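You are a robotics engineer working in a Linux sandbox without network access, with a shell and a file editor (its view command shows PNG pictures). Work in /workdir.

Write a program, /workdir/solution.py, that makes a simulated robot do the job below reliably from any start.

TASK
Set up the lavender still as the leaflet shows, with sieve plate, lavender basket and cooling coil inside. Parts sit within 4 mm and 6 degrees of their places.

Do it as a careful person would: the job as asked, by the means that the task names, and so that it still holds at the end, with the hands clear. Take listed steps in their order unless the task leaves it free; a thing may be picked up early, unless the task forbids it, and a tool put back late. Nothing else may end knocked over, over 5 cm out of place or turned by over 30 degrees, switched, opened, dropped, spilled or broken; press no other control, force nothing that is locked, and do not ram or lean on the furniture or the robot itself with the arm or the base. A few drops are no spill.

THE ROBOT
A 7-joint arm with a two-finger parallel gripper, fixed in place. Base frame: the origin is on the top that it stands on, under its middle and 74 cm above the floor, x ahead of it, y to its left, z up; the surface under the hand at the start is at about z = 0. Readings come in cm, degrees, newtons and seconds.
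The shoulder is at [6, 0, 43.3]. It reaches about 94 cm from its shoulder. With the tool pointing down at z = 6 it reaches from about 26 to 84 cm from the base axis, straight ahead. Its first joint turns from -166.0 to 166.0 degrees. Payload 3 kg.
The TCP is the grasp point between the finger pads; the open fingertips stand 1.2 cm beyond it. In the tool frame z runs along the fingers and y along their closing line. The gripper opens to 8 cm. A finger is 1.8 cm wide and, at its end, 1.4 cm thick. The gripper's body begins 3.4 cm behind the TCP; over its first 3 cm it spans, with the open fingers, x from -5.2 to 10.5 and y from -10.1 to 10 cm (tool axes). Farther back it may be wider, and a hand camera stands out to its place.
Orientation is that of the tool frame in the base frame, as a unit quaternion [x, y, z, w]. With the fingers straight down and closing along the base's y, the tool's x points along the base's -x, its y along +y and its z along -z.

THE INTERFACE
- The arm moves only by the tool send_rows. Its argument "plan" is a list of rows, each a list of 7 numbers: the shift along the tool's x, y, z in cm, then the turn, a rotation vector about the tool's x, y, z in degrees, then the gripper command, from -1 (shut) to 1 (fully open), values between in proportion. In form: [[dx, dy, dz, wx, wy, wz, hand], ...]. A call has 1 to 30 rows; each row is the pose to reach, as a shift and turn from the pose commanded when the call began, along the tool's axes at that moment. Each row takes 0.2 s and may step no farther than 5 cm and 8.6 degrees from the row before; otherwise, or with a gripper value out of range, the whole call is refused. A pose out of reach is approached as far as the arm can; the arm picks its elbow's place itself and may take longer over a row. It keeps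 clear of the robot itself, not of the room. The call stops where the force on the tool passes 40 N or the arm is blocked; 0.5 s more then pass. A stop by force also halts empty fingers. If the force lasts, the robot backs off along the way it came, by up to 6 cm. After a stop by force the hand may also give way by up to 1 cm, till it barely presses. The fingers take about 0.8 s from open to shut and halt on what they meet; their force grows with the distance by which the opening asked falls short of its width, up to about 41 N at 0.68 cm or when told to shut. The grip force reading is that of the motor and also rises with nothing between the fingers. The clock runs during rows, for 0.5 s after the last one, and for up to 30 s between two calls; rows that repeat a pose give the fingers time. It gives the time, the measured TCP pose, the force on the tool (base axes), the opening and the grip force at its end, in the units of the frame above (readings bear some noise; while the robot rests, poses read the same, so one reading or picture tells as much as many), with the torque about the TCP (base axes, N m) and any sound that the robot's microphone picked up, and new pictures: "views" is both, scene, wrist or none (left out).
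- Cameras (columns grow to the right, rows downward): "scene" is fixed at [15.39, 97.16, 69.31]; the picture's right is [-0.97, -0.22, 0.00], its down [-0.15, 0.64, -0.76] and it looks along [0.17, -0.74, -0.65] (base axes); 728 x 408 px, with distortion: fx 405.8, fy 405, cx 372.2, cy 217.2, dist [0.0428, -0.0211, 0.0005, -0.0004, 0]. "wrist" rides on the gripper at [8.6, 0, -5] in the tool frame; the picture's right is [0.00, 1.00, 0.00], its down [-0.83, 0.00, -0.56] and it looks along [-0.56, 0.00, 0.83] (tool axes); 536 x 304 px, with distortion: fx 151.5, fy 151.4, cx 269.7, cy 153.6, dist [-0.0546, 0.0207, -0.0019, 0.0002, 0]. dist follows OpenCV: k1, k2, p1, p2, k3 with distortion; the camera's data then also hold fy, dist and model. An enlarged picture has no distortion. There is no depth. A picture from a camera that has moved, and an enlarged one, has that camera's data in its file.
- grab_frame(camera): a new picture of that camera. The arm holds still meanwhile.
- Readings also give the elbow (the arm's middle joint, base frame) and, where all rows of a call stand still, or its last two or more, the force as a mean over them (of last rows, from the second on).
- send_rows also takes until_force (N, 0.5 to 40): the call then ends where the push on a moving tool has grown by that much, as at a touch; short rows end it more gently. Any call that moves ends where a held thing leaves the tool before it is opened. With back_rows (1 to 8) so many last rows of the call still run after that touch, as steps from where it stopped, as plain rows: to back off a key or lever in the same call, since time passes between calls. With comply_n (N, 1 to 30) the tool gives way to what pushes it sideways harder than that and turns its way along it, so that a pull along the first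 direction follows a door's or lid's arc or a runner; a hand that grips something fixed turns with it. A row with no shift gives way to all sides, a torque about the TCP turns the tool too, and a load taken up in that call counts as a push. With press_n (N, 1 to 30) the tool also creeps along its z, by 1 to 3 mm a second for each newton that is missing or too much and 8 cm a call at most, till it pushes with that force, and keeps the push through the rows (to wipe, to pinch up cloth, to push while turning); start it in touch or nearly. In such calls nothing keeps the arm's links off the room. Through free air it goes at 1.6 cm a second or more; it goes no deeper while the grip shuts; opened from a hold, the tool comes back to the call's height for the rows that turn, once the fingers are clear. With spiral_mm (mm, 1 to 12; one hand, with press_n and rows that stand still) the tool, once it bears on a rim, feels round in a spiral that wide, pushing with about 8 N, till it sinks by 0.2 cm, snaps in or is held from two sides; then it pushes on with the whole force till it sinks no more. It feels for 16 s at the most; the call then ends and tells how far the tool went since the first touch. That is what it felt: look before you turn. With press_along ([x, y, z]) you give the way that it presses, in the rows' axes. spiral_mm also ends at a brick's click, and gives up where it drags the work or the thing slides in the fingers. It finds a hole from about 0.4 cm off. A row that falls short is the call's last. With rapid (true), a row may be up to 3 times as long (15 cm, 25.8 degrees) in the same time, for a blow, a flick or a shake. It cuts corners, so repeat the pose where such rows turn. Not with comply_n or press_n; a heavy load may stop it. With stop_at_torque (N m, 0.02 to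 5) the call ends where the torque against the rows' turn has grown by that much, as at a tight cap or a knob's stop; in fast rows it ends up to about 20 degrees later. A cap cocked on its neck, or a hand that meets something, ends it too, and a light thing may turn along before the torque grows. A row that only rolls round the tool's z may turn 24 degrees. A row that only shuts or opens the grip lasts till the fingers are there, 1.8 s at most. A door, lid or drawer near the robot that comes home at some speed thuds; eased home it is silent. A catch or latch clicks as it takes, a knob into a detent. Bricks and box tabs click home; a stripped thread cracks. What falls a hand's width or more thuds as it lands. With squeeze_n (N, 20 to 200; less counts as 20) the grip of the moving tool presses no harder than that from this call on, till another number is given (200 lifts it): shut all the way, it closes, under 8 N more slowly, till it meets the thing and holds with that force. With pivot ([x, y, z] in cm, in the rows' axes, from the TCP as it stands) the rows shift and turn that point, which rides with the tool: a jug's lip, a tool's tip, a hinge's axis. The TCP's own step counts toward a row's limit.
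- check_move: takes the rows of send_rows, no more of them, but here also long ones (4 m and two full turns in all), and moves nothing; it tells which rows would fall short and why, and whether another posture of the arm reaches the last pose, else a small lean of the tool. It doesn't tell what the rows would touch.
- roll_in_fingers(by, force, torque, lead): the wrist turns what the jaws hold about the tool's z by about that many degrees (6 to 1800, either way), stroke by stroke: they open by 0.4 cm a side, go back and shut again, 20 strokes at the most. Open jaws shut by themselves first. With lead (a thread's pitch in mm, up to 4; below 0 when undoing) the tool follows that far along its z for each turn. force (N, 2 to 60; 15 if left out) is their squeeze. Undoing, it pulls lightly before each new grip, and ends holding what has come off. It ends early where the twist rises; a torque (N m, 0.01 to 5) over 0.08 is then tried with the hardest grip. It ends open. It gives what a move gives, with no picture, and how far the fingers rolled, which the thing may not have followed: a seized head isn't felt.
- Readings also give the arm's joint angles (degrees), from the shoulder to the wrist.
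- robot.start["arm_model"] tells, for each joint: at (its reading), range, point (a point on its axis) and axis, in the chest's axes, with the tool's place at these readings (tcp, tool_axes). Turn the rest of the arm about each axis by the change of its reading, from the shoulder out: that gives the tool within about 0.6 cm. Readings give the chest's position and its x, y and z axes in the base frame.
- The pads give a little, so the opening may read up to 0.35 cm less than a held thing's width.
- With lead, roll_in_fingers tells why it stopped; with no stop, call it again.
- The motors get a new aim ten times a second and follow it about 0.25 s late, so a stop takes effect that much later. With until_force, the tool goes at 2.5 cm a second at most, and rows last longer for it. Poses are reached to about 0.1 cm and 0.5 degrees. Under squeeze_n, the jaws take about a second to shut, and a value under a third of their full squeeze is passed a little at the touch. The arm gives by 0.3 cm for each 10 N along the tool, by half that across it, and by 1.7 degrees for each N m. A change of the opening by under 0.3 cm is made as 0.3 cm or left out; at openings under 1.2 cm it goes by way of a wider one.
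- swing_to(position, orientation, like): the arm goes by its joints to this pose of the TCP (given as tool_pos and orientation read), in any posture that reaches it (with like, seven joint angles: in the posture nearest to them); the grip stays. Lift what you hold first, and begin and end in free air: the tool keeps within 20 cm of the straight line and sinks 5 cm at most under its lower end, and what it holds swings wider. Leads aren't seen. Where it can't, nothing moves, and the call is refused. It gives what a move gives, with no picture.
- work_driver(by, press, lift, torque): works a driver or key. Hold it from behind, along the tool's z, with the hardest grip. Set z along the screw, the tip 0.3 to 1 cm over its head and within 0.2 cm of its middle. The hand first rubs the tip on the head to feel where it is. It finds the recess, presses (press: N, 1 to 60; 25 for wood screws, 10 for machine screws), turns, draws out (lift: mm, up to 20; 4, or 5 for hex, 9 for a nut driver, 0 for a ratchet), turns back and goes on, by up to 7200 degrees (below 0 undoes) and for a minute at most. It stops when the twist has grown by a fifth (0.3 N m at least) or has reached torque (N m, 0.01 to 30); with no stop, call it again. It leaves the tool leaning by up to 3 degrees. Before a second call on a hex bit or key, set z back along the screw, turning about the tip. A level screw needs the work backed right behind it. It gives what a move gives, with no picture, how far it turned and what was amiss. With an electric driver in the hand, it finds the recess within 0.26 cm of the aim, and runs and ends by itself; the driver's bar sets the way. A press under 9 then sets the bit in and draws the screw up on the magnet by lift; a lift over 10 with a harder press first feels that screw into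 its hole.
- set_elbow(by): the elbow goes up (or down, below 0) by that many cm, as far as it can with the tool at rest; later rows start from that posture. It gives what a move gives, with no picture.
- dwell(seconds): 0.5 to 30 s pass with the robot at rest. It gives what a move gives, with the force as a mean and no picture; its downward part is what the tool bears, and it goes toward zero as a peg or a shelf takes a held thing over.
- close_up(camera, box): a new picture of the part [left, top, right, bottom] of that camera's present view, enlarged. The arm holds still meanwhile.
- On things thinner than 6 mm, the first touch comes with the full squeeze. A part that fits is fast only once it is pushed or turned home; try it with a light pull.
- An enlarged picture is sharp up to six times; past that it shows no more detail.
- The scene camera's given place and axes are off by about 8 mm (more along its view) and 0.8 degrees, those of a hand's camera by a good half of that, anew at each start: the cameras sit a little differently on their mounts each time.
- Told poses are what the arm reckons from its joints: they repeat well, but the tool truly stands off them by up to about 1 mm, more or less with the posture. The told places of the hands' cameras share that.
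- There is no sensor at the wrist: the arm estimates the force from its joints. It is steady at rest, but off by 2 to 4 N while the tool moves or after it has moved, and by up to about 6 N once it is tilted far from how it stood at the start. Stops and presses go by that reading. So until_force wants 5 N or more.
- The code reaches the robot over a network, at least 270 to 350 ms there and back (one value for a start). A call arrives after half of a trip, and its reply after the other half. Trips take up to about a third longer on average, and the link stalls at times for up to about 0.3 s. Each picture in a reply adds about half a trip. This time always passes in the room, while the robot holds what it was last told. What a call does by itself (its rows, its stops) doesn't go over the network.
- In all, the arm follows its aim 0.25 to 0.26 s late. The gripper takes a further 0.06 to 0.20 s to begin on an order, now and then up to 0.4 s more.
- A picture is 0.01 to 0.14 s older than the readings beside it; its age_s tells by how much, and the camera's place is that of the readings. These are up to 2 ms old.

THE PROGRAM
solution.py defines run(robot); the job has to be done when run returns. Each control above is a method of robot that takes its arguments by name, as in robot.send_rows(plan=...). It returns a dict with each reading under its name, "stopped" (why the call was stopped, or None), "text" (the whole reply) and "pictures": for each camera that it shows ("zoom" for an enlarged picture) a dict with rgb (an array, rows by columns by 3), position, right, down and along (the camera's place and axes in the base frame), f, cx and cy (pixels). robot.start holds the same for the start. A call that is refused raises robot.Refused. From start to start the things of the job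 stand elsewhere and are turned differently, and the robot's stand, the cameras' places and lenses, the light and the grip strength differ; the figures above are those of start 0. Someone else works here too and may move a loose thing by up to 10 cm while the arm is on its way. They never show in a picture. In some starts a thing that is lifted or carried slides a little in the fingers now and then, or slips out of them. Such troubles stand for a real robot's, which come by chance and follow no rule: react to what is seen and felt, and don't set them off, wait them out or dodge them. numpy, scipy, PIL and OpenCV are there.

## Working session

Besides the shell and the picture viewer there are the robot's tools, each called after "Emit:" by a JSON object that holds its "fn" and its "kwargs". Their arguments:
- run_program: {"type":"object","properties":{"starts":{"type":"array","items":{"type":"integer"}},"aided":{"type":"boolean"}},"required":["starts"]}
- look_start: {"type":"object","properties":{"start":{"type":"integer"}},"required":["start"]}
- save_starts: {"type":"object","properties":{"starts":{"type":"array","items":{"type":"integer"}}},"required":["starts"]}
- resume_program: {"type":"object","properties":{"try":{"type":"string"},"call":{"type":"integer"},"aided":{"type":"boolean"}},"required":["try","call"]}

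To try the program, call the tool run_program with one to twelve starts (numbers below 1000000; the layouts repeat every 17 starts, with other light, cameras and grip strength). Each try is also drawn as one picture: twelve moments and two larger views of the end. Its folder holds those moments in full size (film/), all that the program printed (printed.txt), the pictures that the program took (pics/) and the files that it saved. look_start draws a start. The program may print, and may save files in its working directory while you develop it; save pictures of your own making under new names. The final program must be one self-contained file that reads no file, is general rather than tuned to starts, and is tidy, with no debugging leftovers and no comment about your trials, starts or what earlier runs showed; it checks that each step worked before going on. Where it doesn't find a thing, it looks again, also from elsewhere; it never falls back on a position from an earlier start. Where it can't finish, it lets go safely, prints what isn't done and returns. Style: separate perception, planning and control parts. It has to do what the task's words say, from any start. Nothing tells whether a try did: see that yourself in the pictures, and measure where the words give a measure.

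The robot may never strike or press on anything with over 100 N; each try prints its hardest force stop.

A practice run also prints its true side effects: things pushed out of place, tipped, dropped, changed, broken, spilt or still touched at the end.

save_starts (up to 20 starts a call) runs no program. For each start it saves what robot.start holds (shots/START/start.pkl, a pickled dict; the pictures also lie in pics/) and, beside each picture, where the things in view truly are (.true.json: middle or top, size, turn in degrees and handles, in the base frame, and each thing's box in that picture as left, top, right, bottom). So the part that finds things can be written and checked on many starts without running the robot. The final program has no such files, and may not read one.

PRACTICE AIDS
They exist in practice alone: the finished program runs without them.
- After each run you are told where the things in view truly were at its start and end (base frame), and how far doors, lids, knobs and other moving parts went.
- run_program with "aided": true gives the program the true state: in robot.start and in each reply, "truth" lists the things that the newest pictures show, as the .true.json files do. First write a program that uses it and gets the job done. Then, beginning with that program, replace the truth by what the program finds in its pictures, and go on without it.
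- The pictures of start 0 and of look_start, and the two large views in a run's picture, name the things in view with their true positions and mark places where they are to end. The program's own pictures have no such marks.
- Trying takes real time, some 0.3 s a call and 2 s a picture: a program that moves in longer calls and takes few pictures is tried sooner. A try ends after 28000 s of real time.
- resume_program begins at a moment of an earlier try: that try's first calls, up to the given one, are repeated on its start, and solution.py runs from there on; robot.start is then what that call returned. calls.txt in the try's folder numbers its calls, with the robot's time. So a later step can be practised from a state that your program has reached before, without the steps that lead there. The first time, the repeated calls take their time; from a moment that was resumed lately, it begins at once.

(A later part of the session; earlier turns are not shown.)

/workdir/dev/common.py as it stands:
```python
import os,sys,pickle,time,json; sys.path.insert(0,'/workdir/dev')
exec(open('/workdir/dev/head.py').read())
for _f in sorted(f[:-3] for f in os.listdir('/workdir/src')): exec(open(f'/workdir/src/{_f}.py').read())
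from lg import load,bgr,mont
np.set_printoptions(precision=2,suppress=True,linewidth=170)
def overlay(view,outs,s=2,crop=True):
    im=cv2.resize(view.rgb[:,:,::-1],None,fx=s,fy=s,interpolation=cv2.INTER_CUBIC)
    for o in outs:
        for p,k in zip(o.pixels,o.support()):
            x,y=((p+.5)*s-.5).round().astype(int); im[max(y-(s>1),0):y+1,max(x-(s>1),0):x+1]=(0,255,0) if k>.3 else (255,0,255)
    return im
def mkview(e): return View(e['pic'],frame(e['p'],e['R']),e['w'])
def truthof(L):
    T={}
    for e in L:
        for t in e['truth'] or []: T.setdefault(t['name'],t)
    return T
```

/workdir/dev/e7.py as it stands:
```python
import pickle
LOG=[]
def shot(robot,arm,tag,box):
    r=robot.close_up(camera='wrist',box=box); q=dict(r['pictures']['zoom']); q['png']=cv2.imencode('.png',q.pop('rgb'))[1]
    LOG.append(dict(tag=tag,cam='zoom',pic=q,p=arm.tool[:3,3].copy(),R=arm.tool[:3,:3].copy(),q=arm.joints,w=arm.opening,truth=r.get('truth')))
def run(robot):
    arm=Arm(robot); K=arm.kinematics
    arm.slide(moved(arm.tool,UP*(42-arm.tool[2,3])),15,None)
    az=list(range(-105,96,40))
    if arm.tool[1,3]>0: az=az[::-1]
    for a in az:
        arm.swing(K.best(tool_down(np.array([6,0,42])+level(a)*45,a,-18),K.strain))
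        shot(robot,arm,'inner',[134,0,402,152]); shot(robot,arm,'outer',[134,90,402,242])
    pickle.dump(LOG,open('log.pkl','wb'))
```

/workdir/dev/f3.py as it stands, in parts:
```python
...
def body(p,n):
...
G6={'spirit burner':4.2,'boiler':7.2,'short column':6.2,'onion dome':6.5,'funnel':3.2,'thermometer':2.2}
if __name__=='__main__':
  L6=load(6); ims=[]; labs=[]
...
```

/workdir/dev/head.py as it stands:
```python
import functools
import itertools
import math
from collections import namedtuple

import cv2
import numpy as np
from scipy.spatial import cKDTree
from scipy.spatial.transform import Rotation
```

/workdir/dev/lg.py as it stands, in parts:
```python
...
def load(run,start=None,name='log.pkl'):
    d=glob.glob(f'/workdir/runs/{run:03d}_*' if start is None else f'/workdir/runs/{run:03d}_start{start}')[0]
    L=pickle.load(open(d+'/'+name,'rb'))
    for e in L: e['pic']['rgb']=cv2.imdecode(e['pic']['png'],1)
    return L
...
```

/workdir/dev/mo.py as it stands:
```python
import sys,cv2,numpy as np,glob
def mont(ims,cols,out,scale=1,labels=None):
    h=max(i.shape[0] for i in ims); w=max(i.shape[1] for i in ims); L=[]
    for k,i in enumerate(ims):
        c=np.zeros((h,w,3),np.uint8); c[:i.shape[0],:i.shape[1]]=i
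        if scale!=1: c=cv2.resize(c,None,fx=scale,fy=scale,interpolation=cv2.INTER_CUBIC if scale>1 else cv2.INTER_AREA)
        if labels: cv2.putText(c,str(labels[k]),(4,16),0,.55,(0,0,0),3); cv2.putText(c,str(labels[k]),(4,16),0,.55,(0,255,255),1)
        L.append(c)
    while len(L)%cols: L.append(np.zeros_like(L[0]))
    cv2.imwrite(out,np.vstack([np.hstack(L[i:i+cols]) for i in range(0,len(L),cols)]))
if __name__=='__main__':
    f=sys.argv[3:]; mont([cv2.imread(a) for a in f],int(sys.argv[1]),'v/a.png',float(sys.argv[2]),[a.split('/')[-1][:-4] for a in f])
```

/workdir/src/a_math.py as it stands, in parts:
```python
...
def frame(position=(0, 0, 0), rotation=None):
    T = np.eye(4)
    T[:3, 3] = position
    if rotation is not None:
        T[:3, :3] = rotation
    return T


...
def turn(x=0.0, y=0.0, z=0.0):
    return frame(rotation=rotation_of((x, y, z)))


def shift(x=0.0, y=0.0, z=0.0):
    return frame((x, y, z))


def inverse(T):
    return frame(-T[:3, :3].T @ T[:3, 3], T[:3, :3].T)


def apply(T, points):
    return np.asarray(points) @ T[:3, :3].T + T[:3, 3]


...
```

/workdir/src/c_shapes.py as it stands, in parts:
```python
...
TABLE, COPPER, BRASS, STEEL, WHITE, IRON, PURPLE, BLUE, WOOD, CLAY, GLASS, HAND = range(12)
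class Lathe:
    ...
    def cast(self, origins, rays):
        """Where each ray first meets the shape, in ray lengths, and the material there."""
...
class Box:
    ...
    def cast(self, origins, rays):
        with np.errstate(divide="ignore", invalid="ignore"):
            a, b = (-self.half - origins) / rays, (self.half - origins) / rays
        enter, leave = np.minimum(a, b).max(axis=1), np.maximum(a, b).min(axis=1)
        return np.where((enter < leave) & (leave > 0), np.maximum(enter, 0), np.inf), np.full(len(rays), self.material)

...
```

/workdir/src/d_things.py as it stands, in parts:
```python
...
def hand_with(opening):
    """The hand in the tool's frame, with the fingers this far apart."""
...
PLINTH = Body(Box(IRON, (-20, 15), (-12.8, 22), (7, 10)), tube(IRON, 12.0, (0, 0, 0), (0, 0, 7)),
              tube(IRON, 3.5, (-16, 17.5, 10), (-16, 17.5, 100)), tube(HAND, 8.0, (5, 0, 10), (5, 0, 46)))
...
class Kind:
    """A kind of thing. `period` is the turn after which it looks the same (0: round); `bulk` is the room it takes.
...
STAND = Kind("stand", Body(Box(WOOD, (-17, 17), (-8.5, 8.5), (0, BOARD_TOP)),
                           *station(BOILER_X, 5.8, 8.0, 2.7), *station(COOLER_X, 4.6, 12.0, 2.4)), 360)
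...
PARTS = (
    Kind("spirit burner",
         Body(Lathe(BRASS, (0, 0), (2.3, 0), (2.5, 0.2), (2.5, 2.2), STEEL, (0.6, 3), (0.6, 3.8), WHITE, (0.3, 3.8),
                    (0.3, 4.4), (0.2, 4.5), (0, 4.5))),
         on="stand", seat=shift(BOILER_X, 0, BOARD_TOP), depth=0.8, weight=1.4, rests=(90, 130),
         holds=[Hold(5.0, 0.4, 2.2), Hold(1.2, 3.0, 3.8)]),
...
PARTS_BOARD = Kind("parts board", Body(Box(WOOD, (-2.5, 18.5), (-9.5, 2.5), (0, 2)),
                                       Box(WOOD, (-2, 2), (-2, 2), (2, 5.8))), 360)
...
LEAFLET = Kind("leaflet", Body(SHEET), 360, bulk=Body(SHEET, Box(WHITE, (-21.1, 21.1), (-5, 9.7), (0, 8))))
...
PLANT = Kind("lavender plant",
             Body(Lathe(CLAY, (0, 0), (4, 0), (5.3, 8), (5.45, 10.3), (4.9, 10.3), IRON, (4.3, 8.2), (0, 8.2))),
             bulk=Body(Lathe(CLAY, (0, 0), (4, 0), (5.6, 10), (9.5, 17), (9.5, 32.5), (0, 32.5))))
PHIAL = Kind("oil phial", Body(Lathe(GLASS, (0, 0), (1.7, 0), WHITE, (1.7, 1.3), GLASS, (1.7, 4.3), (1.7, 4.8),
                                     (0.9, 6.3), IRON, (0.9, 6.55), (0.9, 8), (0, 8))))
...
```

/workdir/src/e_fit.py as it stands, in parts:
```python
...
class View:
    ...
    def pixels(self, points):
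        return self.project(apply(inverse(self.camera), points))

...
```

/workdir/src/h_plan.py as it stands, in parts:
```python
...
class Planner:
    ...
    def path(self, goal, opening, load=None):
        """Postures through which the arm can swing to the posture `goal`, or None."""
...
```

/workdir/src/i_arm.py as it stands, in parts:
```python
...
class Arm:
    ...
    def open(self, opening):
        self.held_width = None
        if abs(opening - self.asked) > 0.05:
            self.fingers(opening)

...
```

Emit:
{"fn": "run_program", "kwargs": {"starts": [9,10,11,12,13,14,15,16], "aided": true}}

```text
start 9: the program ran to its end; ended at 25 s after 21 calls; force stops 0; side effects: none; picture: runs/012_start9/film.png
truly, at the start (base frame, cm): still stand middle [27.1, -12.3, 6.7], turned -137.0 degrees; spirit burner middle [19.0, 13.2, 2.3], turned 165.0 degrees; large ring middle [46.2, 4.8, 0.5], turned -135.0 degrees; boiler middle [56.1, -3.5, 3.9], turned -135.0 degrees; sieve plate middle [25.5, 24.8, 1.2], turned -143.0 degrees; short column middle [54.1, 32.2, 3.8], turned -87.0 degrees; lavender basket middle [37.3, 11.4, 3.6], turned 141.0 degrees; onion dome middle [68.8, 6.0, 3.5], turned 127.0 degrees; blue flask middle [-6.2, -48.1, 2.6], turned 40.0 degrees; funnel middle [22.2, -46.9, 1.8], turned 119.0 degrees; small ring middle [1.1, -26.3, 0.5], turned -135.0 degrees; cooling coil middle [35.9, -32.6, 2.3], turned -112.0 degrees; swan neck middle [14.2, -45.3, 5.7], turned -135.0 degrees; thermometer middle [-3.2, -53.3, 1.4], turned 139.0 degrees; oil phial middle [52.7, -41.4, 4.0], turned -129.0 degrees; oil phial middle [49.5, -46.0, 4.0], turned -149.0 degrees
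truly, at the end (base frame, cm): still stand middle [27.1, -12.3, 6.7], turned -137.0 degrees; spirit burner middle [19.0, 13.2, 2.3], turned 165.0 degrees; large ring middle [46.2, 4.8, 0.5], turned -135.0 degrees; boiler middle [56.1, -3.5, 3.9], turned -135.0 degrees; sieve plate middle [25.5, 24.8, 1.2], turned -143.0 degrees; short column middle [54.1, 32.2, 3.8], turned -87.0 degrees; lavender basket middle [37.3, 11.4, 3.6], turned 141.0 degrees; onion dome middle [68.8, 6.0, 3.5], turned 127.0 degrees; funnel middle [22.2, -46.9, 1.8], turned 119.0 degrees; small ring middle [1.1, -26.3, 0.5], turned -135.0 degrees; cooling coil middle [35.9, -32.6, 2.3], turned -112.0 degrees; swan neck middle [14.2, -45.3, 5.7], turned -135.0 degrees; thermometer middle [-3.2, -53.3, 1.4], turned 139.0 degrees

start 10: the program ran to its end; ended at 26 s after 21 calls; force stops 0; side effects: none; picture: runs/012_start10/film.png
truly, at the start (base frame, cm): still stand middle [35.0, 7.9, 6.7], turned -174.0 degrees; spirit burner middle [42.2, 58.5, 2.3], turned -177.0 degrees; large ring middle [27.7, 37.3, 0.5], turned -93.0 degrees; boiler middle [43.2, 35.6, 3.9], turned -72.0 degrees; sieve plate middle [11.1, 29.9, 1.2], turned 82.0 degrees; short column middle [39.7, 49.0, 3.8], turned 30.0 degrees; lavender basket middle [24.0, 52.4, 3.6], turned 125.0 degrees; onion dome middle [30.6, 24.6, 3.5], turned -117.0 degrees; blue flask middle [20.1, -12.5, 2.6], turned -66.0 degrees; funnel middle [33.0, -39.4, 1.8], turned -149.0 degrees; small ring middle [30.0, -17.0, 0.5], turned -95.0 degrees; tall cooler middle [15.3, -28.4, 5.0], turned -75.0 degrees; cooling coil middle [42.8, -13.4, 7.0], turned -97.0 degrees; swan neck middle [48.9, -21.2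, 5.7], turned -97.0 degrees; thermometer middle [31.4, -30.4, 1.4], turned 70.0 degrees; leaflet middle [60.9, 43.0, 13.3], turned -90.0 degrees
truly, at the end (base frame, cm): still stand middle [35.0, 7.9, 6.7], turned -174.0 degrees; spirit burner middle [42.2, 58.5, 2.3], turned -177.0 degrees; large ring middle [27.7, 37.3, 0.5], turned -93.0 degrees; boiler middle [43.2, 35.6, 3.9], turned -72.0 degrees; sieve plate middle [11.1, 29.9, 1.2], turned 82.0 degrees; short column middle [39.7, 49.0, 3.8], turned 30.0 degrees; lavender basket middle [24.0, 52.4, 3.6], turned 125.0 degrees; onion dome middle [30.6, 24.6, 3.5], turned -117.0 degrees; blue flask middle [20.1, -12.5, 2.6], turned -66.0 degrees; funnel middle [33.0, -39.4, 1.8], turned -149.0 degrees; small ring middle [30.0, -17.0, 0.5], turned -95.0 degrees; tall cooler middle [15.3, -28.4, 5.0], turned -75.0 degrees; cooling coil middle [42.8, -13.4, 7.0], turned -97.0 degrees; swan neck middle [48.9, -21.2, 5.7], turned -97.0 degrees; thermometer middle [31.4, -30.4, 1.4], turned 70.0 degrees

start 11: the program ran to its end; ended at 23 s after 20 calls; force stops 0; side effects: none; picture: runs/012_start11/film.png
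truly, at the start (base frame, cm): still stand middle [28.4, 8.1, 6.7], turned -92.0 degrees; spirit burner middle [4.7, 27.6, 2.3], turned 138.0 degrees; large ring middle [28.2, 36.2, 0.5], turned -80.0 degrees; boiler middle [38.8, 54.9, 3.9], turned -134.0 degrees; sieve plate middle [11.6, 40.2, 1.2], turned -142.0 degrees; short column middle [25.6, 56.0, 3.8], turned -75.0 degrees; lavender basket middle [12.0, 58.2, 3.6], turned -35.0 degrees; onion dome middle [44.7, 25.9, 3.5], turned 87.0 degrees; blue flask middle [22.5, -31.2, 2.6], turned -115.0 degrees; funnel middle [42.0, -5.3, 1.8], turned 109.0 degrees; small ring middle [24.3, -18.0, 0.5], turned -91.0 degrees; tall cooler middle [10.6, -28.7, 5.0], turned 121.0 degrees; cooling coil middle [53.2, -1.3, 2.3], turned -166.0 degrees; swan neck middle [45.7, -26.8, 5.7], turned -108.0 degrees; leaflet middle [60.8, 43.4, 13.3], turned -88.0 degrees; oil phial middle [66.5, 8.0, 4.0], turned -84.0 degrees
truly, at the end (base frame, cm): still stand middle [28.4, 8.1, 6.7], turned -92.0 degrees; spirit burner middle [4.7, 27.6, 2.3], turned 138.0 degrees; large ring middle [28.2, 36.2, 0.5], turned -80.0 degrees; boiler middle [38.8, 54.9, 3.9], turned -134.0 degrees; sieve plate middle [11.6, 40.2, 1.2], turned -142.0 degrees; short column middle [25.6, 56.0, 3.8], turned -75.0 degrees; lavender basket middle [12.0, 58.2, 3.6], turned -35.0 degrees; onion dome middle [44.7, 25.9, 3.5], turned 87.0 degrees; blue flask middle [22.5, -31.2, 2.6], turned -115.0 degrees; funnel middle [42.0, -5.3, 1.8], turned 109.0 degrees; small ring middle [24.3, -18.0, 0.5], turned -91.0 degrees; tall cooler middle [10.6, -28.7, 5.0], turned 121.0 degrees; cooling coil middle [53.2, -1.3, 2.3], turned -166.0 degrees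; swan neck middle [45.7, -26.8, 5.7], turned -108.0 degrees; thermometer middle [12.5, -39.1, 1.4], turned -48.0 degrees

start 12: the program ran to its end; ended at 26 s after 22 calls; force stops 0; side effects: none; picture: runs/012_start12/film.png
truly, at the start (base frame, cm): still stand middle [27.6, 25.3, 6.7], turned -91.0 degrees; spirit burner middle [12.7, 40.3, 2.3], turned 157.0 degrees; large ring middle [19.0, 53.2, 0.5], turned -106.0 degrees; boiler middle [41.0, 53.2, 3.9], turned -46.0 degrees; sieve plate middle [43.4, 41.1, 1.2], turned 173.0 degrees; short column middle [41.3, 65.6, 3.8], turned 93.0 degrees; lavender basket middle [14.0, 68.8, 3.6], turned -129.0 degrees; onion dome middle [30.6, 69.8, 3.5], turned 155.0 degrees; funnel middle [43.9, 18.7, 1.8], turned 5.0 degrees; small ring middle [23.9, 0.2, 0.5], turned -73.0 degrees; tall cooler middle [40.0, -23.9, 5.0], turned 49.0 degrees; cooling coil middle [49.4, -0.3, 2.3], turned 4.0 degrees; swan neck middle [42.0, -7.0, 5.7], turned -90.0 degrees; thermometer middle [54.8, 22.3, 1.4], turned 128.0 degrees; oil phial middle [66.5, 23.0, 4.0], turned -84.0 degrees; leaflet middle [61.0, 51.8, 13.3], turned -93.0 degrees
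truly, at the end (base frame, cm): still stand middle [27.6, 25.3, 6.7], turned -91.0 degrees; spirit burner middle [12.7, 40.3, 2.3], turned 157.0 degrees; large ring middle [19.0, 53.2, 0.5], turned -106.0 degrees; boiler middle [41.0, 53.2, 3.9], turned -46.0 degrees; sieve plate middle [43.4, 41.1, 1.2], turned 173.0 degrees; short column middle [41.3, 65.6, 3.8], turned 93.0 degrees; lavender basket middle [14.0, 68.8, 3.6], turned -129.0 degrees; onion dome middle [30.6, 69.8, 3.5], turned 155.0 degrees; blue flask middle [24.4, -23.1, 2.6], turned 45.0 degrees; funnel middle [43.9, 18.7, 1.8], turned 5.0 degrees; small ring middle [23.9, 0.2, 0.5], turned -73.0 degrees; tall cooler middle [40.0, -23.9, 5.0], turned 49.0 degrees; cooling coil middle [49.4, -0.3, 2.3], turned 4.0 degrees; swan neck middle [42.0, -7.0, 5.7], turned -90.0 degrees; thermometer middle [54.8, 22.3, 1.4], turned 128.0 degrees

start 13: the program ran to its end; ended at 25 s after 20 calls; force stops 0; side effects: none; picture: runs/012_start13/film.png
truly, at the start (base frame, cm): still stand middle [26.6, -12.6, 6.7], turned -136.0 degrees; spirit burner middle [28.4, 25.3, 2.3], turned -10.0 degrees; large ring middle [43.9, 6.3, 0.5], turned -131.0 degrees; boiler middle [56.9, -3.3, 3.9], turned -156.0 degrees; sieve plate middle [49.2, 16.5, 1.2], turned -140.0 degrees; short column middle [70.2, 7.3, 3.8], turned 56.0 degrees; lavender basket middle [32.7, 16.6, 3.6], turned -20.0 degrees; onion dome middle [54.9, 25.9, 3.5], turned -108.0 degrees; funnel middle [25.0, -45.2, 1.8], turned 84.0 degrees; small ring middle [6.0, -30.7, 0.5], turned -135.0 degrees; cooling coil middle [40.2, -32.0, 2.3], turned -26.0 degrees; swan neck middle [14.2, -45.3, 5.7], turned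 -135.0 degrees; oil phial middle [42.8, -48.4, 4.0], turned -115.0 degrees; oil phial middle [52.7, -41.4, 4.0], turned -129.0 degrees; oil phial middle [49.5, -46.0, 4.0], turned -149.0 degrees; lavender plant middle [27.0, -63.0, 15.9], turned -135.0 degrees
truly, at the end (base frame, cm): still stand middle [26.6, -12.6, 6.7], turned -136.0 degrees; spirit burner middle [28.4, 25.3, 2.3], turned -10.0 degrees; large ring middle [43.9, 6.3, 0.5], turned -131.0 degrees; boiler middle [56.9, -3.3, 3.9], turned -156.0 degrees; sieve plate middle [49.2, 16.5, 1.2], turned -140.0 degrees; short column middle [70.2, 7.3, 3.8], turned 56.0 degrees; lavender basket middle [32.7, 16.6, 3.6], turned -20.0 degrees; onion dome middle [54.9, 25.9, 3.5], turned -108.0 degrees; funnel middle [25.0, -45.2, 1.8], turned 84.0 degrees; small ring middle [6.0, -30.7, 0.5], turned -135.0 degrees; cooling coil middle [40.2, -32.0, 2.3], turned -26.0 degrees; swan neck middle [14.2, -45.3, 5.7], turned -135.0 degrees; thermometer middle [-5.2, -31.8, 1.4], turned 151.0 degrees

start 14: the program ran to its end; ended at 25 s after 20 calls; force stops 0; side effects: none; picture: runs/012_start14/film.png
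truly, at the start (base frame, cm): still stand middle [27.2, 19.2, 6.7], turned -93.0 degrees; spirit burner middle [20.7, 52.3, 2.3], turned 121.0 degrees; large ring middle [3.9, 26.0, 0.5], turned 86.0 degrees; boiler middle [39.4, 49.7, 3.9], turned -80.0 degrees; sieve plate middle [-2.4, 41.1, 1.2], turned 114.0 degrees; short column middle [29.8, 66.5, 3.8], turned 57.0 degrees; lavender basket middle [9.0, 63.6, 3.6], turned 84.0 degrees; onion dome middle [43.9, 65.6, 3.5], turned 92.0 degrees; blue flask middle [23.5, -30.7, 2.6], turned -144.0 degrees; funnel middle [48.2, 13.9, 1.8], turned 35.0 degrees; small ring middle [24.3, -6.8, 0.5], turned -112.0 degrees; tall cooler middle [51.4, 1.2, 5.0], turned 25.0 degrees; cooling coil middle [42.7, 4.9, 2.3], turned 34.0 degrees; swan neck middle [42.0, -12.0, 5.7], turned -90.0 degrees; thermometer middle [31.9, -26.6, 1.4], turned 164.0 degrees; oil phial middle [64.5, 6.0, 4.0], turned -70.0 degrees
truly, at the end (base frame, cm): still stand middle [27.2, 19.2, 6.7], turned -93.0 degrees; spirit burner middle [20.7, 52.3, 2.3], turned 121.0 degrees; large ring middle [3.9, 26.0, 0.5], turned 86.0 degrees; boiler middle [39.4, 49.7, 3.9], turned -80.0 degrees; sieve plate middle [-2.4, 41.1, 1.2], turned 114.0 degrees; short column middle [29.8, 66.5, 3.8], turned 57.0 degrees; lavender basket middle [9.0, 63.6, 3.6], turned 84.0 degrees; onion dome middle [43.9, 65.6, 3.5], turned 92.0 degrees; blue flask middle [23.5, -30.7, 2.6], turned -144.0 degrees; funnel middle [48.2, 13.9, 1.8], turned 35.0 degrees; small ring middle [24.3, -6.8, 0.5], turned -112.0 degrees; tall cooler middle [51.4, 1.2, 5.0], turned 25.0 degrees; cooling coil middle [42.7, 4.9, 2.3], turned 34.0 degrees; swan neck middle [42.0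, -12.0, 5.7], turned -90.0 degrees; thermometer middle [31.9, -26.6, 1.4], turned 164.0 degrees

start 15: the program ran to its end; ended at 27 s after 21 calls; force stops 0; side effects: none; picture: runs/012_start15/film.png
truly, at the start (base frame, cm): still stand middle [27.9, 11.4, 6.7], turned -90.0 degrees; spirit burner middle [39.0, 40.4, 2.3], turned 75.0 degrees; large ring middle [26.8, 41.3, 0.5], turned -90.0 degrees; boiler middle [50.5, 7.7, 3.9], turned -30.0 degrees; sieve plate middle [13.4, 29.2, 1.2], turned -38.0 degrees; short column middle [33.2, 64.4, 3.8], turned -39.0 degrees; lavender basket middle [41.1, 50.0, 3.6], turned 31.0 degrees; onion dome middle [15.5, 56.4, 3.5], turned 104.0 degrees; blue flask middle [39.2, -38.2, 2.6], turned 61.0 degrees; funnel middle [35.0, -22.0, 2.4], turned -90.0 degrees; small ring middle [23.4, -17.9, 0.5], turned -80.0 degrees; tall cooler middle [19.7, -29.4, 5.0], turned -109.0 degrees; cooling coil middle [50.5, -19.6, 2.3], turned -176.0 degrees; swan neck middle [42.0, -22.0, 5.7], turned -90.0 degrees; thermometer middle [52.4, -4.8, 1.4], turned -146.0 degrees; parts board middle [38.5, -22.0, 2.9], turned -90.0 degrees
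truly, at the end (base frame, cm): still stand middle [27.9, 11.4, 6.7], turned -90.0 degrees; spirit burner middle [39.0, 40.4, 2.3], turned 75.0 degrees; large ring middle [26.8, 41.3, 0.5], turned -90.0 degrees; boiler middle [50.5, 7.7, 3.9], turned -30.0 degrees; sieve plate middle [13.4, 29.2, 1.2], turned -38.0 degrees; short column middle [33.2, 64.4, 3.8], turned -39.0 degrees; lavender basket middle [41.1, 50.0, 3.6], turned 31.0 degrees; onion dome middle [15.5, 56.4, 3.5], turned 104.0 degrees; blue flask middle [39.2, -38.2, 2.6], turned 61.0 degrees; funnel middle [35.0, -22.0, 2.4], turned -90.0 degrees; small ring middle [23.4, -17.9, 0.5], turned -80.0 degrees; tall cooler middle [19.7, -29.4, 5.0], turned -109.0 degrees; cooling coil middle [50.5, -19.6, 2.3], turned -176.0 degrees; swan neck middle [42.0, -22.0, 5.7], turned -90.0 degrees; thermometer middle [52.4, -4.8, 1.4], turned -146.0 degrees

start 16: the program ran to its end; ended at 22 s after 20 calls; force stops 0; side effects: none; picture: runs/012_start16/film.png
truly, at the start (base frame, cm): still stand middle [28.6, -15.1, 6.7], turned 52.0 degrees; spirit burner middle [22.8, 8.0, 2.3], turned -116.0 degrees; large ring middle [44.0, 10.6, 0.5], turned -160.0 degrees; boiler middle [57.3, -2.6, 3.9], turned -127.0 degrees; sieve plate middle [25.7, 20.5, 1.2], turned 137.0 degrees; short column middle [70.1, 8.0, 3.8], turned -22.0 degrees; lavender basket middle [43.5, 34.2, 3.6], turned 44.0 degrees; onion dome middle [59.2, 24.1, 3.5], turned 53.0 degrees; small ring middle [1.0, -24.2, 0.5], turned -152.0 degrees; tall cooler middle [-6.9, -32.4, 5.0], turned -108.0 degrees; cooling coil middle [15.1, -34.8, 7.0], turned -135.0 degrees; swan neck middle [15.2, -44.7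, 5.7], turned -135.0 degrees; thermometer middle [27.3, -41.6, 1.4], turned 163.0 degrees; parts board middle [12.7, -42.3, 2.9], turned -135.0 degrees; oil phial middle [42.8, -48.4, 4.0], turned -115.0 degrees; lavender plant middle [27.0, -63.0, 15.9], turned -135.0 degrees
truly, at the end (base frame, cm): still stand middle [28.6, -15.1, 6.7], turned 52.0 degrees; spirit burner middle [22.8, 8.0, 2.3], turned -116.0 degrees; large ring middle [44.0, 10.6, 0.5], turned -160.0 degrees; boiler middle [57.3, -2.6, 3.9], turned -127.0 degrees; sieve plate middle [25.7, 20.5, 1.2], turned 137.0 degrees; short column middle [70.1, 8.0, 3.8], turned -22.0 degrees; lavender basket middle [43.5, 34.2, 3.6], turned 44.0 degrees; onion dome middle [59.2, 24.1, 3.5], turned 53.0 degrees; small ring middle [1.0, -24.2, 0.5], turned -152.0 degrees; tall cooler middle [-6.9, -32.4, 5.0], turned -108.0 degrees; swan neck middle [15.2, -44.7, 5.7], turned -135.0 degrees
```

```bash
cd /workdir
cat dev/lg.py; cat > dev/t.py <<'E'
from common import *
import glob
def rundir(s): return glob.glob(f'/workdir/runs/01[12]_start{s}')[0]
L=pickle.load(open(rundir(6)+'/log.pkl','rb'))
ims=[cv2.imdecode(e['pic']['png'],1) for e in L]
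rows=[np.hstack([ims[k+1],ims[k]]) for k in range(0,12,2)]
a=np.hstack([np.vstack(rows[:3]),np.vstack(rows[3:])])
cv2.imwrite('/workdir/v/a.png',a[:,:,::-1])
for s in range(17):
    L=pickle.load(open(rundir(s)+'/log.pkl','rb'))
    T={}
    for e in L:
        for t in e['truth'] or []:
            T.setdefault((t['name'],tuple(np.round(t.get('middle',t.get('centre',[0,0,0]))))),[]).append(1)
    names=[k[0] for k in T]
    print(s,[k.name for k in PARTS if k.name not in names], [(n,names.count(n)) for n in ('lavender plant','oil phial','leaflet','parts board')])
print(L[0]['truth'][0])
E
cd dev && python3 t.py
```

```text
import pickle,cv2,numpy as np,sys,glob
sys.path.insert(0,'/workdir/dev')
from mo import mont
def load(run,start=None,name='log.pkl'):
    d=glob.glob(f'/workdir/runs/{run:03d}_*' if start is None else f'/workdir/runs/{run:03d}_start{start}')[0]
    L=pickle.load(open(d+'/'+name,'rb'))
    for e in L: e['pic']['rgb']=cv2.imdecode(e['pic']['png'],1)
    return L
def bgr(e): return e['pic']['rgb'][:,:,::-1].copy()
0 [] [('lavender plant', 1), ('oil phial', 1), ('leaflet', 1), ('parts board', 0)]
1 [] [('lavender plant', 0), ('oil phial', 0), ('leaflet', 1), ('parts board', 0)]
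2 [] [('lavender plant', 2), ('oil phial', 3), ('leaflet', 0), ('parts board', 1)]
3 [] [('lavender plant', 1), ('oil phial', 2), ('leaflet', 0), ('parts board', 1)]
4 [] [('lavender plant', 1), ('oil phial', 2), ('leaflet', 1), ('parts board', 1)]
5 [] [('lavender plant', 1), ('oil phial', 2), ('leaflet', 0), ('parts board', 1)]
6 [] [('lavender plant', 1), ('oil phial', 1), ('leaflet', 1), ('parts board', 0)]
7 [] [('lavender plant', 1), ('oil phial', 1), ('leaflet', 1), ('parts board', 1)]
8 [] [('lavender plant', 0), ('oil phial', 0), ('leaflet', 1), ('parts board', 1)]
9 [] [('lavender plant', 1), ('oil phial', 0), ('leaflet', 1), ('parts board', 1)]
10 [] [('lavender plant', 1), ('oil phial', 1), ('leaflet', 1), ('parts board', 0)]
11 [] [('lavender plant', 1), ('oil phial', 2), ('leaflet', 1), ('parts board', 1)]
12 [] [('lavender plant', 2), ('oil phial', 2), ('leaflet', 0), ('parts board', 0)]
13 [] [('lavender plant', 1), ('oil phial', 1), ('leaflet', 1), ('parts board', 1)]
14 [] [('lavender plant', 1), ('oil phial', 1), ('leaflet', 0), ('parts board', 0)]
15 [] [('lavender plant', 1), ('oil phial', 1), ('leaflet', 0), ('parts board', 0)]
16 [] [('lavender plant', 1), ('oil phial', 0), ('leaflet', 1), ('parts board', 1)]
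{'name': 'still stand', 'centre': [28.6, -15.1, 6.7], 'size': [34.0, 17.0, 13.4], 'yaw': 52.0, 'tilt': 0, 'foot_top_z': [0.0, 13.4]}
```

View /workdir/v/a.png

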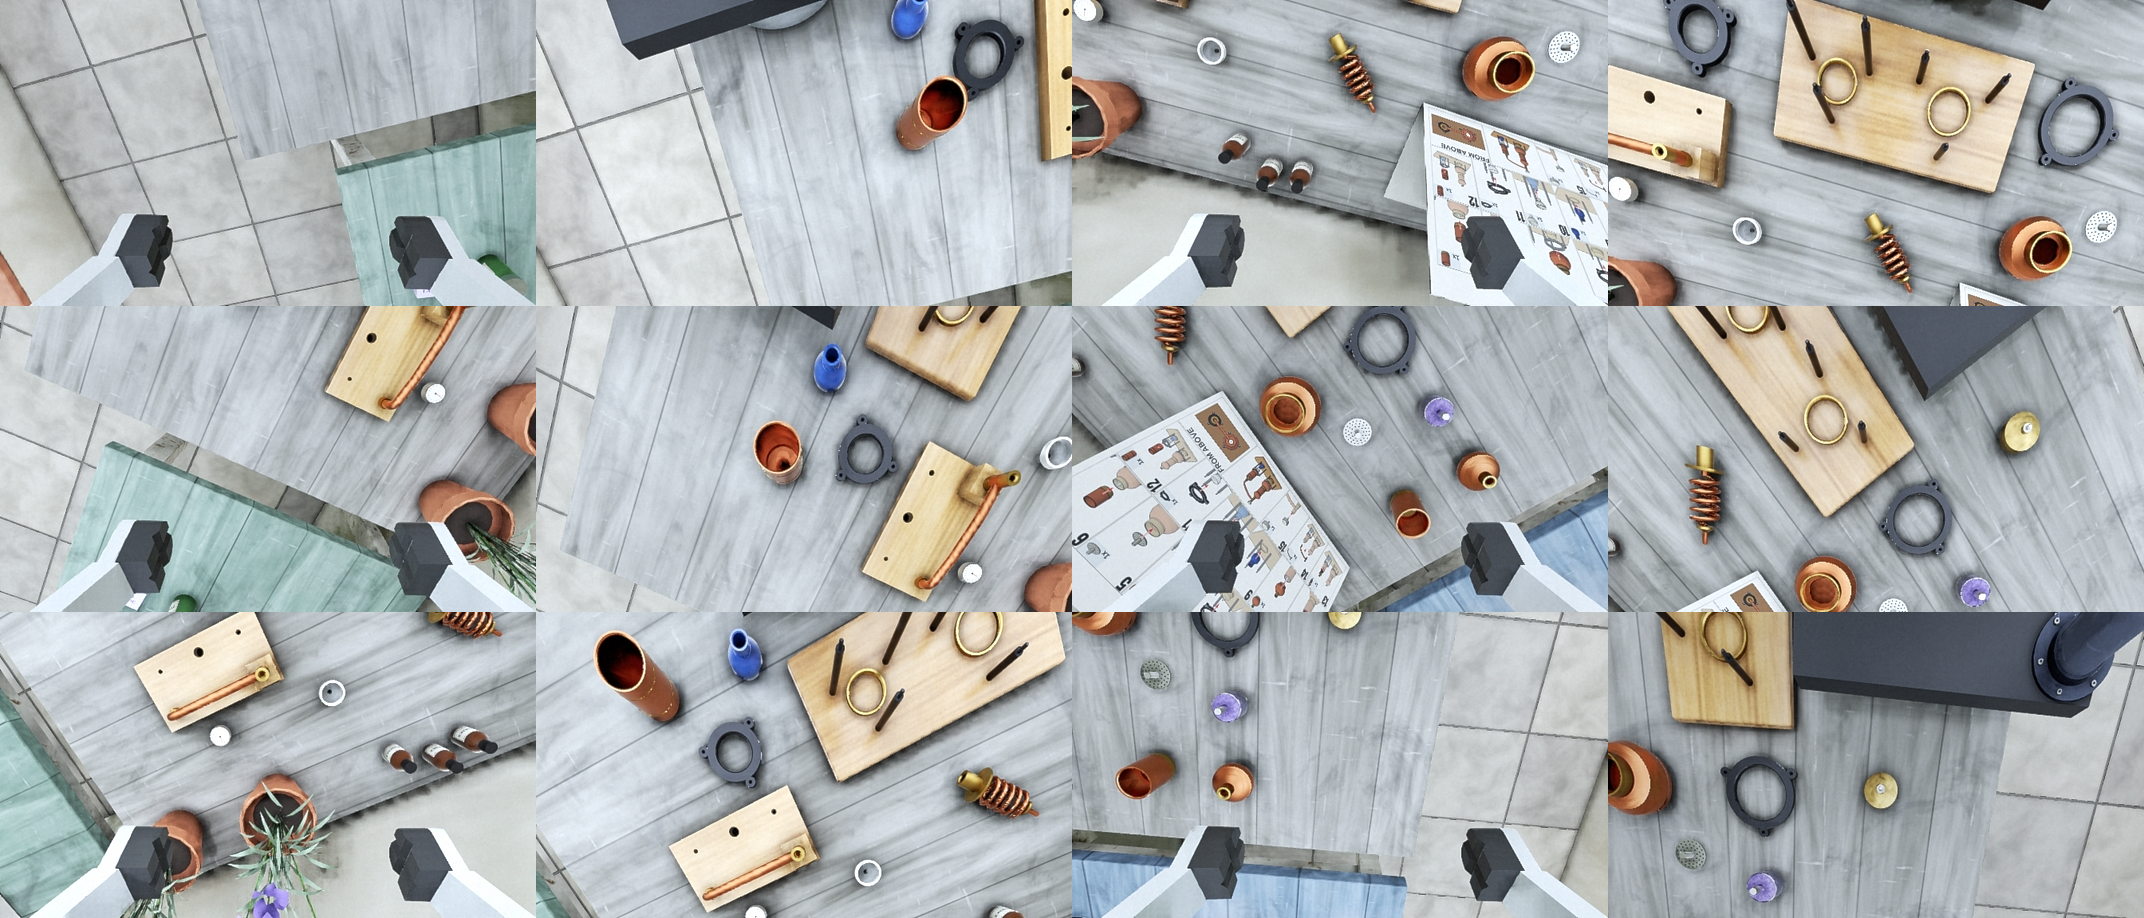

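```bash
cd /workdir && cat tab.py; cat > dev/worlds.py <<'E'
from common import *
import glob
def rundir(s): return glob.glob(f'/workdir/runs/01[12]_start{s}')[0]
def survey(s):
    L=pickle.load(open(rundir(s)+'/log.pkl','rb'))
    for e in L: e['pic']['rgb']=cv2.imdecode(e['pic']['png'],1)
    return L
def truths(s):
    T=[]
    def add(t):
        if not any(u['name']==t['name'] and np.linalg.norm(np.subtract(u['centre'],t['centre']))<2 for u in T): T.append(t)
    for e in pickle.load(open(rundir(s)+'/log.pkl','rb')):
        for t in e['truth'] or []: add(t)
    for d in glob.glob('/workdir/shots/*'):
        if int(os.path.basename(d))%17==s:
            for f in glob.glob(d+'/pics/*.true.json')+glob.glob(d+'/*.true.json'):
                j=json.load(open(f)); j=j if isinstance(j,list) else j.get('things',j)
                for t in j:
                    if t['name'] in ('lavender plant','oil phial','leaflet','parts board'): add(t)
    return T
if __name__=='__main__':
  for s in range(17):
    T=truths(s)
    print(s,[(t['name'][:9],t['centre'][:2],t['yaw']) for t in T if t['name'] in ('lavender plant','leaflet')],[(t['name'],t['centre'],t['yaw'],t['tilt'],t['size']) for t in T if t['tilt']>3])
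E
cd dev; python3 worlds.py
```

```text
import json,pickle,numpy as np
T={}
for s in range(17):
    d={}
    for c in ['scene','wrist']:
        for t in json.load(open(f'shots/{s}/pics/000_{c}.true.json'))['things']: d[t['name']]=t
    T[s]=d
    st=pickle.load(open(f'shots/{s}/start.pkl','rb'))
    print(s,st['tool_pos'],st['orientation'],st['pictures']['scene']['position'],st['pictures']['wrist']['f'],st['pictures']['wrist']['rgb'].shape,st['chest position'],len(d))
names=list(T[0])
allnames=set(n for s in T for n in T[s]); print(allnames-set(names))
for n in names:
    print(n)
    for s in T:
        if n in T[s]:
            t=T[s][n]; c=t['centre']
            print('  ',s,c,'r=%.0f a=%.0f'%(np.hypot(c[0],c[1]),np.degrees(np.arctan2(c[1],c[0]))),t['size'],t['yaw'],t['tilt'],t['foot_top_z'],{k:v for k,v in t.items() if k not in('name','centre','size','yaw','tilt','foot_top_z','box')} or '')
0 [('lavender ', [63.7, -25.5], -90.0), ('leaflet', [59.8, 43.6], -91.0)] [('cooling coil', [51.7, -10.7, 2.3], 77.0, 86, [5.1, 5.1, 14.0])]
1 [('leaflet', [60.9, 3.0], -90.0)] [('cooling coil', [54.2, -44.0, 2.3], 168.0, 86, [5.1, 5.1, 14.0])]
2 [('lavender ', [63.7, -15.5], -90.0), ('lavender ', [63.1, -34.9], -90.0), ('leaflet', [61.1, 56.0], -93.0)] [('funnel', [29.8, -18.2, 1.4], 114.0, 62, [4.0, 4.0, 3.6]), ('cooling coil', [44.7, 5.8, 2.3], -47.0, 86, [5.1, 5.1, 14.0])]
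3 [('lavender ', [63.7, -20.5], -90.0)] [('cooling coil', [52.1, -8.4, 2.4], 119.0, 89, [5.1, 5.1, 14.0])]
4 [('leaflet', [61.3, 31.6], -90.0), ('lavender ', [63.7, -35.5], -90.0)] []
5 [('lavender ', [34.1, -56.0], -135.0), ('leaflet', [79.5, -5.2], -134.0)] []
6 [('lavender ', [63.7, -25.5], -90.0), ('leaflet', [59.8, 45.5], -93.0)] [('cooling coil', [47.5, 12.4, 2.3], -46.0, 86, [5.1, 5.1, 14.0])]
7 [('lavender ', [27.0, -63.0], -135.0), ('leaflet', [72.2, -13.5], -133.0)] [('cooling coil', [41.1, -37.0, 2.2], 129.0, 85, [5.1, 5.1, 14.0])]
8 [('leaflet', [75.3, -10.0], -134.0)] [('cooling coil', [6.1, -27.5, 2.3], -44.0, 86, [5.1, 5.1, 14.0])]
9 [('lavender ', [27.0, -63.0], -135.0), ('leaflet', [72.7, -12.8], -135.0)] [('cooling coil', [35.9, -32.6, 2.3], -112.0, 86, [5.1, 5.1, 14.0])]
10 [('leaflet', [60.9, 43.0], -90.0), ('lavender ', [63.7, -25.5], -90.0)] []
11 [('leaflet', [60.8, 43.4], -88.0), ('lavender ', [63.7, -25.5], -90.0)] [('cooling coil', [53.2, -1.3, 2.3], -166.0, 86, [5.1, 5.1, 14.0])]
12 [('lavender ', [63.7, -10.5], -90.0), ('lavender ', [63.1, -29.9], -90.0), ('leaflet', [61.0, 51.8], -93.0)] [('cooling coil', [49.4, -0.3, 2.3], 4.0, 86, [5.1, 5.1, 14.0])]
13 [('lavender ', [27.0, -63.0], -135.0), ('leaflet', [75.6, -11.1], -137.0)] [('cooling coil', [40.2, -32.0, 2.3], -26.0, 86, [5.1, 5.1, 14.0])]
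14 [('lavender ', [63.7, -15.5], -90.0)] [('cooling coil', [42.7, 4.9, 2.3], 34.0, 86, [5.1, 5.1, 14.0])]
15 [('lavender ', [63.7, -25.5], -90.0)] [('cooling coil', [50.5, -19.6, 2.3], -176.0, 86, [5.1, 5.1, 14.0])]
16 [('lavender ', [27.0, -63.0], -135.0), ('leaflet', [75.6, -10.6], -137.0)] []
```

```bash
cd /workdir/dev && cat >> worlds.py <<'E'
KINDS={k.name:k for k in (STAND,*PARTS,PARTS_BOARD,LEAFLET,PLANT,PHIAL)}
def pose_of(t):
    """model pose from a truth entry (upright things only)"""
    c=np.array(t['centre'],float); k=KINDS[t['name']]; z0=t['foot_top_z'][0]
    T=frame([c[0],c[1],0])@turn(z=t['yaw'])
    if t['tilt']>3: return None
    if 'ring' in k.name: return T@shift(y=-0.7,z=z0)
    if k.name=='swan neck': return T@shift(x=-8,z=z0)
    if k.name=='parts board': return T@shift(x=-8,y=3.5)
    if k.name in('leaflet','still stand','lavender plant'): return T
    return T@shift(z=z0)
KINDS['still stand']=STAND
E
cat > c1.py <<'E'
from worlds import *
S={}
for s in range(17):
    L=survey(s); T=truths(s)
    things=[(KINDS[t['name']],pose_of(t)) for t in T if pose_of(t) is not None]
    meds=[]
    for e in L:
        v=mkview(e)
        g=np.stack(np.meshgrid(np.arange(4,532,3),np.arange(4,302,3)),-1); sh=g.shape[:2]; g=g.reshape(-1,2)
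        rays=v.rays(g); o=v.camera[:3,3]
        t0=-o[2]/rays[:,2]; P=o+rays*t0[:,None]
        first=t0.copy(); mat=np.zeros(len(g),int); who=np.full(len(g),-1)
        for n,(k,p) in enumerate(things+[(Kind('h',hand_with(8.0)),v.tool),(Kind('p',PLINTH),np.eye(4))]):
            t,m=k.body.cast(apply(inverse(p),o),rays@p[:3,:3]); c=t<first; first[c]=t[c]; mat[c]=m[c]; who[c]=n
        hull=cv2.convexHull(np.array([p[:2,3] for k,p in things],np.float32))
        ins=np.array([cv2.pointPolygonTest(hull,(float(a),float(b)),False)>0 for a,b in P[:,:2]])
        lab=(mat+100*(who+1)).reshape(sh).astype(np.float32)
        ok=(cv2.erode(lab,np.ones((3,3)))==cv2.dilate(lab,np.ones((3,3)))).ravel()
        col=v.image[g[:,1],g[:,0]]
        tb=ok&(who<0)&ins
        if tb.sum()>300: meds.append(np.median(col[tb],0))
        for n in np.unique(who):
            for m in np.unique(mat[who==n]):
                c=ok&(who==n)&(mat==m)&((n>=0)|ins)
                name='table' if n<0 else things[n][0].name if n<len(things) else 'robot'
                S.setdefault((name,m),[]).append((s,col[c]))
    meds=np.array(meds); print(s,np.median(meds,0),meds.min(0),meds.max(0)); S[s]=np.median(meds,0)
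pickle.dump(S,open('c1.pkl','wb'))
names='TABLE COPPER BRASS STEEL WHITE IRON PURPLE BLUE WOOD CLAY GLASS HAND'.split()
for k,v in S.items():
    if isinstance(k,tuple):
        c=np.concatenate([x/S[s]*S[s].mean() for s,x in v])
        if len(c)>30:
            h=cv2.cvtColor((c/255).astype(np.float32)[None],cv2.COLOR_RGB2HSV)[0]; h[:,0]=(h[:,0]+40)%360-40
            print('%-16s %-6s %6d'%(k[0],names[k[1]],len(c)),*[np.percentile(h[:,i],[5,25,50,75,95]).round(2 if i else 0) for i in range(3)])
E
python3 c1.py
```

```text
0 [177.57 179.31 163.85] [171.99 173.82 156.24] [181.14 184.59 166.97]
1 [182.12 182.51 183.14] [175.79 176.51 177.73] [191.28 192.36 194.63]
2 [149.78 150.49 148.37] [147.98 147.68 144.84] [161.67 163.95 163.09]
3 [176.01 176.52 172.68] [170.21 170.94 167.31] [187.68 188.42 184.92]
4 [181.19 178.55 178.54] [169.07 167.34 167.62] [206.78 204.19 206.89]
5 [195.42 198.66 197.8 ] [180.82 182.7  181.78] [205.97 209.28 208.98]
6 [177.78 184.8  185.27] [157.56 164.3  168.66] [186.3  192.79 196.7 ]
7 [177.52 179.58 171.56] [177.52 179.58 171.56] [177.52 179.58 171.56]
8 [166.72 166.99 159.88] [149.04 148.84 141.76] [178.48 178.44 170.91]
9 [178.28 174.91 170.52] [166.38 163.81 158.74] [185.67 183.14 179.  ]
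10 [156.89 154.63 143.85] [142.77 140.13 130.05] [165.71 164.17 154.52]
11 [192.72 188.38 177.98] [175.32 171.68 162.28] [203.74 198.94 187.22]
12 [160.1  163.13 165.09] [149.29 151.9  153.7 ] [167.8  172.29 176.77]
13 [183.05 181.22 175.46] [170.   168.67 163.31] [204.21 201.76 194.78]
14 [171.37 166.35 169.22] [163.01 157.35 160.09] [181.49 175.15 177.29]
15 [137.26 124.87 111.08] [126.71 115.67 103.16] [148.28 136.48 122.37]
16 [187.06 180.87 170.19] [173.8  168.01 158.56] [202.69 197.3  187.01]
table            TABLE  621714 [ 13.  47. 205. 225. 264.] [0.   0.01 0.02 0.03 0.16] [0.42 0.59 0.68 0.75 0.84]
blue flask       BLUE     2472 [221. 223. 225. 226. 229.] [0.21 0.5  0.63 0.67 0.78] [0.25 0.51 0.65 0.76 0.87]
small ring       IRON     3699 [ 79. 224. 227. 231. 244.] [0.02 0.09 0.12 0.14 0.18] [0.1  0.23 0.31 0.42 0.53]
tall cooler      COPPER   7420 [ 1.  6. 16. 18. 25.] [0.32 0.63 0.73 0.94 0.98] [0.03 0.28 0.47 0.6  0.78]
robot            IRON    57386 [ 43. 219. 223. 226. 233.] [0.02 0.08 0.11 0.15 0.29] [0.16 0.25 0.34 0.38 0.48]
robot            HAND   1185890 [ 16.  37. 169. 221. 247.] [0.01 0.02 0.04 0.1  0.38] [0.29 0.6  0.72 0.81 0.93]
stand            BRASS      45 [26. 29. 31. 33. 37.] [0.3  0.34 0.5  0.65 0.87] [0.33 0.47 0.57 0.78 0.88]
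stand            IRON      130 [12. 26. 29. 31. 37.] [0.13 0.31 0.42 0.54 0.67] [0.12 0.19 0.27 0.55 0.78]
stand            WOOD   117754 [29. 33. 34. 37. 40.] [0.18 0.21 0.26 0.37 0.46] [0.6  0.79 0.86 0.91 0.96]
funnel           WHITE    1745 [ 48. 196. 213. 220. 230.] [0.01 0.02 0.03 0.05 0.08] [0.36 0.51 0.63 0.76 0.95]
swan neck        COPPER   1185 [18. 21. 24. 27. 31.] [0.37 0.47 0.58 0.69 0.81] [0.45 0.57 0.66 0.8  0.95]
swan neck        BRASS     347 [20. 29. 37. 43. 52.] [0.27 0.4  0.6  0.75 0.84] [0.26 0.49 0.62 0.71 0.92]
thermometer      WHITE     734 [ -7. 151. 218. 224. 247.] [0.01 0.02 0.04 0.08 0.1 ] [0.61 0.91 0.99 1.01 1.05]
lavender plant   CLAY     6436 [15. 17. 18. 20. 65.] [0.14 0.47 0.53 0.57 0.63] [0.22 0.42 0.59 0.71 0.83]
sieve plate      STEEL    2492 [-15.  81. 214. 222. 244.] [0.01 0.02 0.04 0.07 0.1 ] [0.44 0.66 0.83 0.92 1.  ]
spirit burner    BRASS    2052 [36. 41. 45. 47. 51.] [0.18 0.28 0.36 0.48 0.61] [0.3  0.53 0.78 0.91 0.96]
large ring       IRON     2660 [ 36. 223. 227. 231. 245.] [0.01 0.07 0.11 0.14 0.18] [0.09 0.22 0.29 0.41 0.52]
boiler           COPPER  11683 [ 4. 17. 19. 26. 31.] [0.34 0.47 0.69 0.77 0.95] [0.17 0.42 0.58 0.79 0.98]
boiler           BRASS     146 [ 4. 21. 29. 34. 37.] [0.56 0.71 0.77 0.86 0.96] [0.2  0.32 0.36 0.43 0.61]
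leaflet          WHITE   70787 [ -6.  34. 216. 224. 265.] [0.   0.02 0.04 0.07 0.4 ] [0.53 0.76 0.9  0.96 1.02]
oil phial        WHITE     202 [14. 18. 24. 40. 74.] [0.01 0.04 0.1  0.26 0.57] [0.23 0.33 0.48 0.7  0.83]
oil phial        GLASS     343 [ 9. 17. 18. 19. 30.] [0.07 0.38 0.56 0.62 0.68] [0.18 0.31 0.37 0.43 0.51]
oil phial        IRON      129 [-18.  17.  36. 221. 283.] [0.02 0.03 0.05 0.09 0.38] [0.12 0.15 0.18 0.21 0.37]
short column     COPPER   3288 [ 8. 14. 17. 18. 28.] [0.31 0.67 0.74 0.83 0.94] [0.29 0.41 0.47 0.55 0.74]
lavender basket  PURPLE   1181 [245. 251. 254. 255. 261.] [0.09 0.21 0.28 0.33 0.38] [0.23 0.39 0.74 0.84 0.91]
onion dome       COPPER   3330 [17. 20. 24. 29. 32.] [0.34 0.44 0.53 0.68 0.75] [0.39 0.61 0.77 0.92 0.98]
onion dome       BRASS      32 [18. 23. 25. 28. 33.] [0.49 0.62 0.79 0.89 0.94] [0.23 0.3  0.35 0.52 0.86]
lavender basket  STEEL      39 [ 18.  64. 252. 255. 266.] [0.04 0.09 0.17 0.36 0.4 ] [0.37 0.49 0.6  0.67 0.86]
parts board      WOOD    26782 [31. 35. 37. 40. 43.] [0.14 0.17 0.27 0.36 0.54] [0.48 0.71 0.87 0.93 0.98]
lavender plant   IRON     3245 [ 11.  18.  28.  93. 123.] [0.09 0.13 0.18 0.23 0.45] [0.15 0.19 0.23 0.33 0.66]
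cooling coil     COPPER    330 [15. 18. 20. 22. 31.] [0.5  0.57 0.66 0.73 0.82] [0.38 0.51 0.61 0.71 0.86]
cooling coil     BRASS    1363 [29. 37. 43. 46. 50.] [0.34 0.47 0.56 0.66 0.84] [0.35 0.63 0.74 0.87 0.95]
```

```bash
cd /workdir/dev && cat > t.py <<'E'
from worlds import *
ims=[]
for s in (0,2,5,7,10,12,14,15,16):
    L=survey(s); T=truths(s); c=[t for t in T if t['name']=='sieve plate'][0]['centre']
    d=[np.linalg.norm(mkview(e).pixels(np.array(c))-[268,153]) for e in L]
    ims.append(L[int(np.argmin(d))]['pic']['rgb'][:,:,::-1])
cv2.imwrite('/workdir/v/a.png',np.vstack([np.hstack(ims[k:k+3]) for k in (0,3,6)]))
E
python3 t.py
```

```text
(no output)
```

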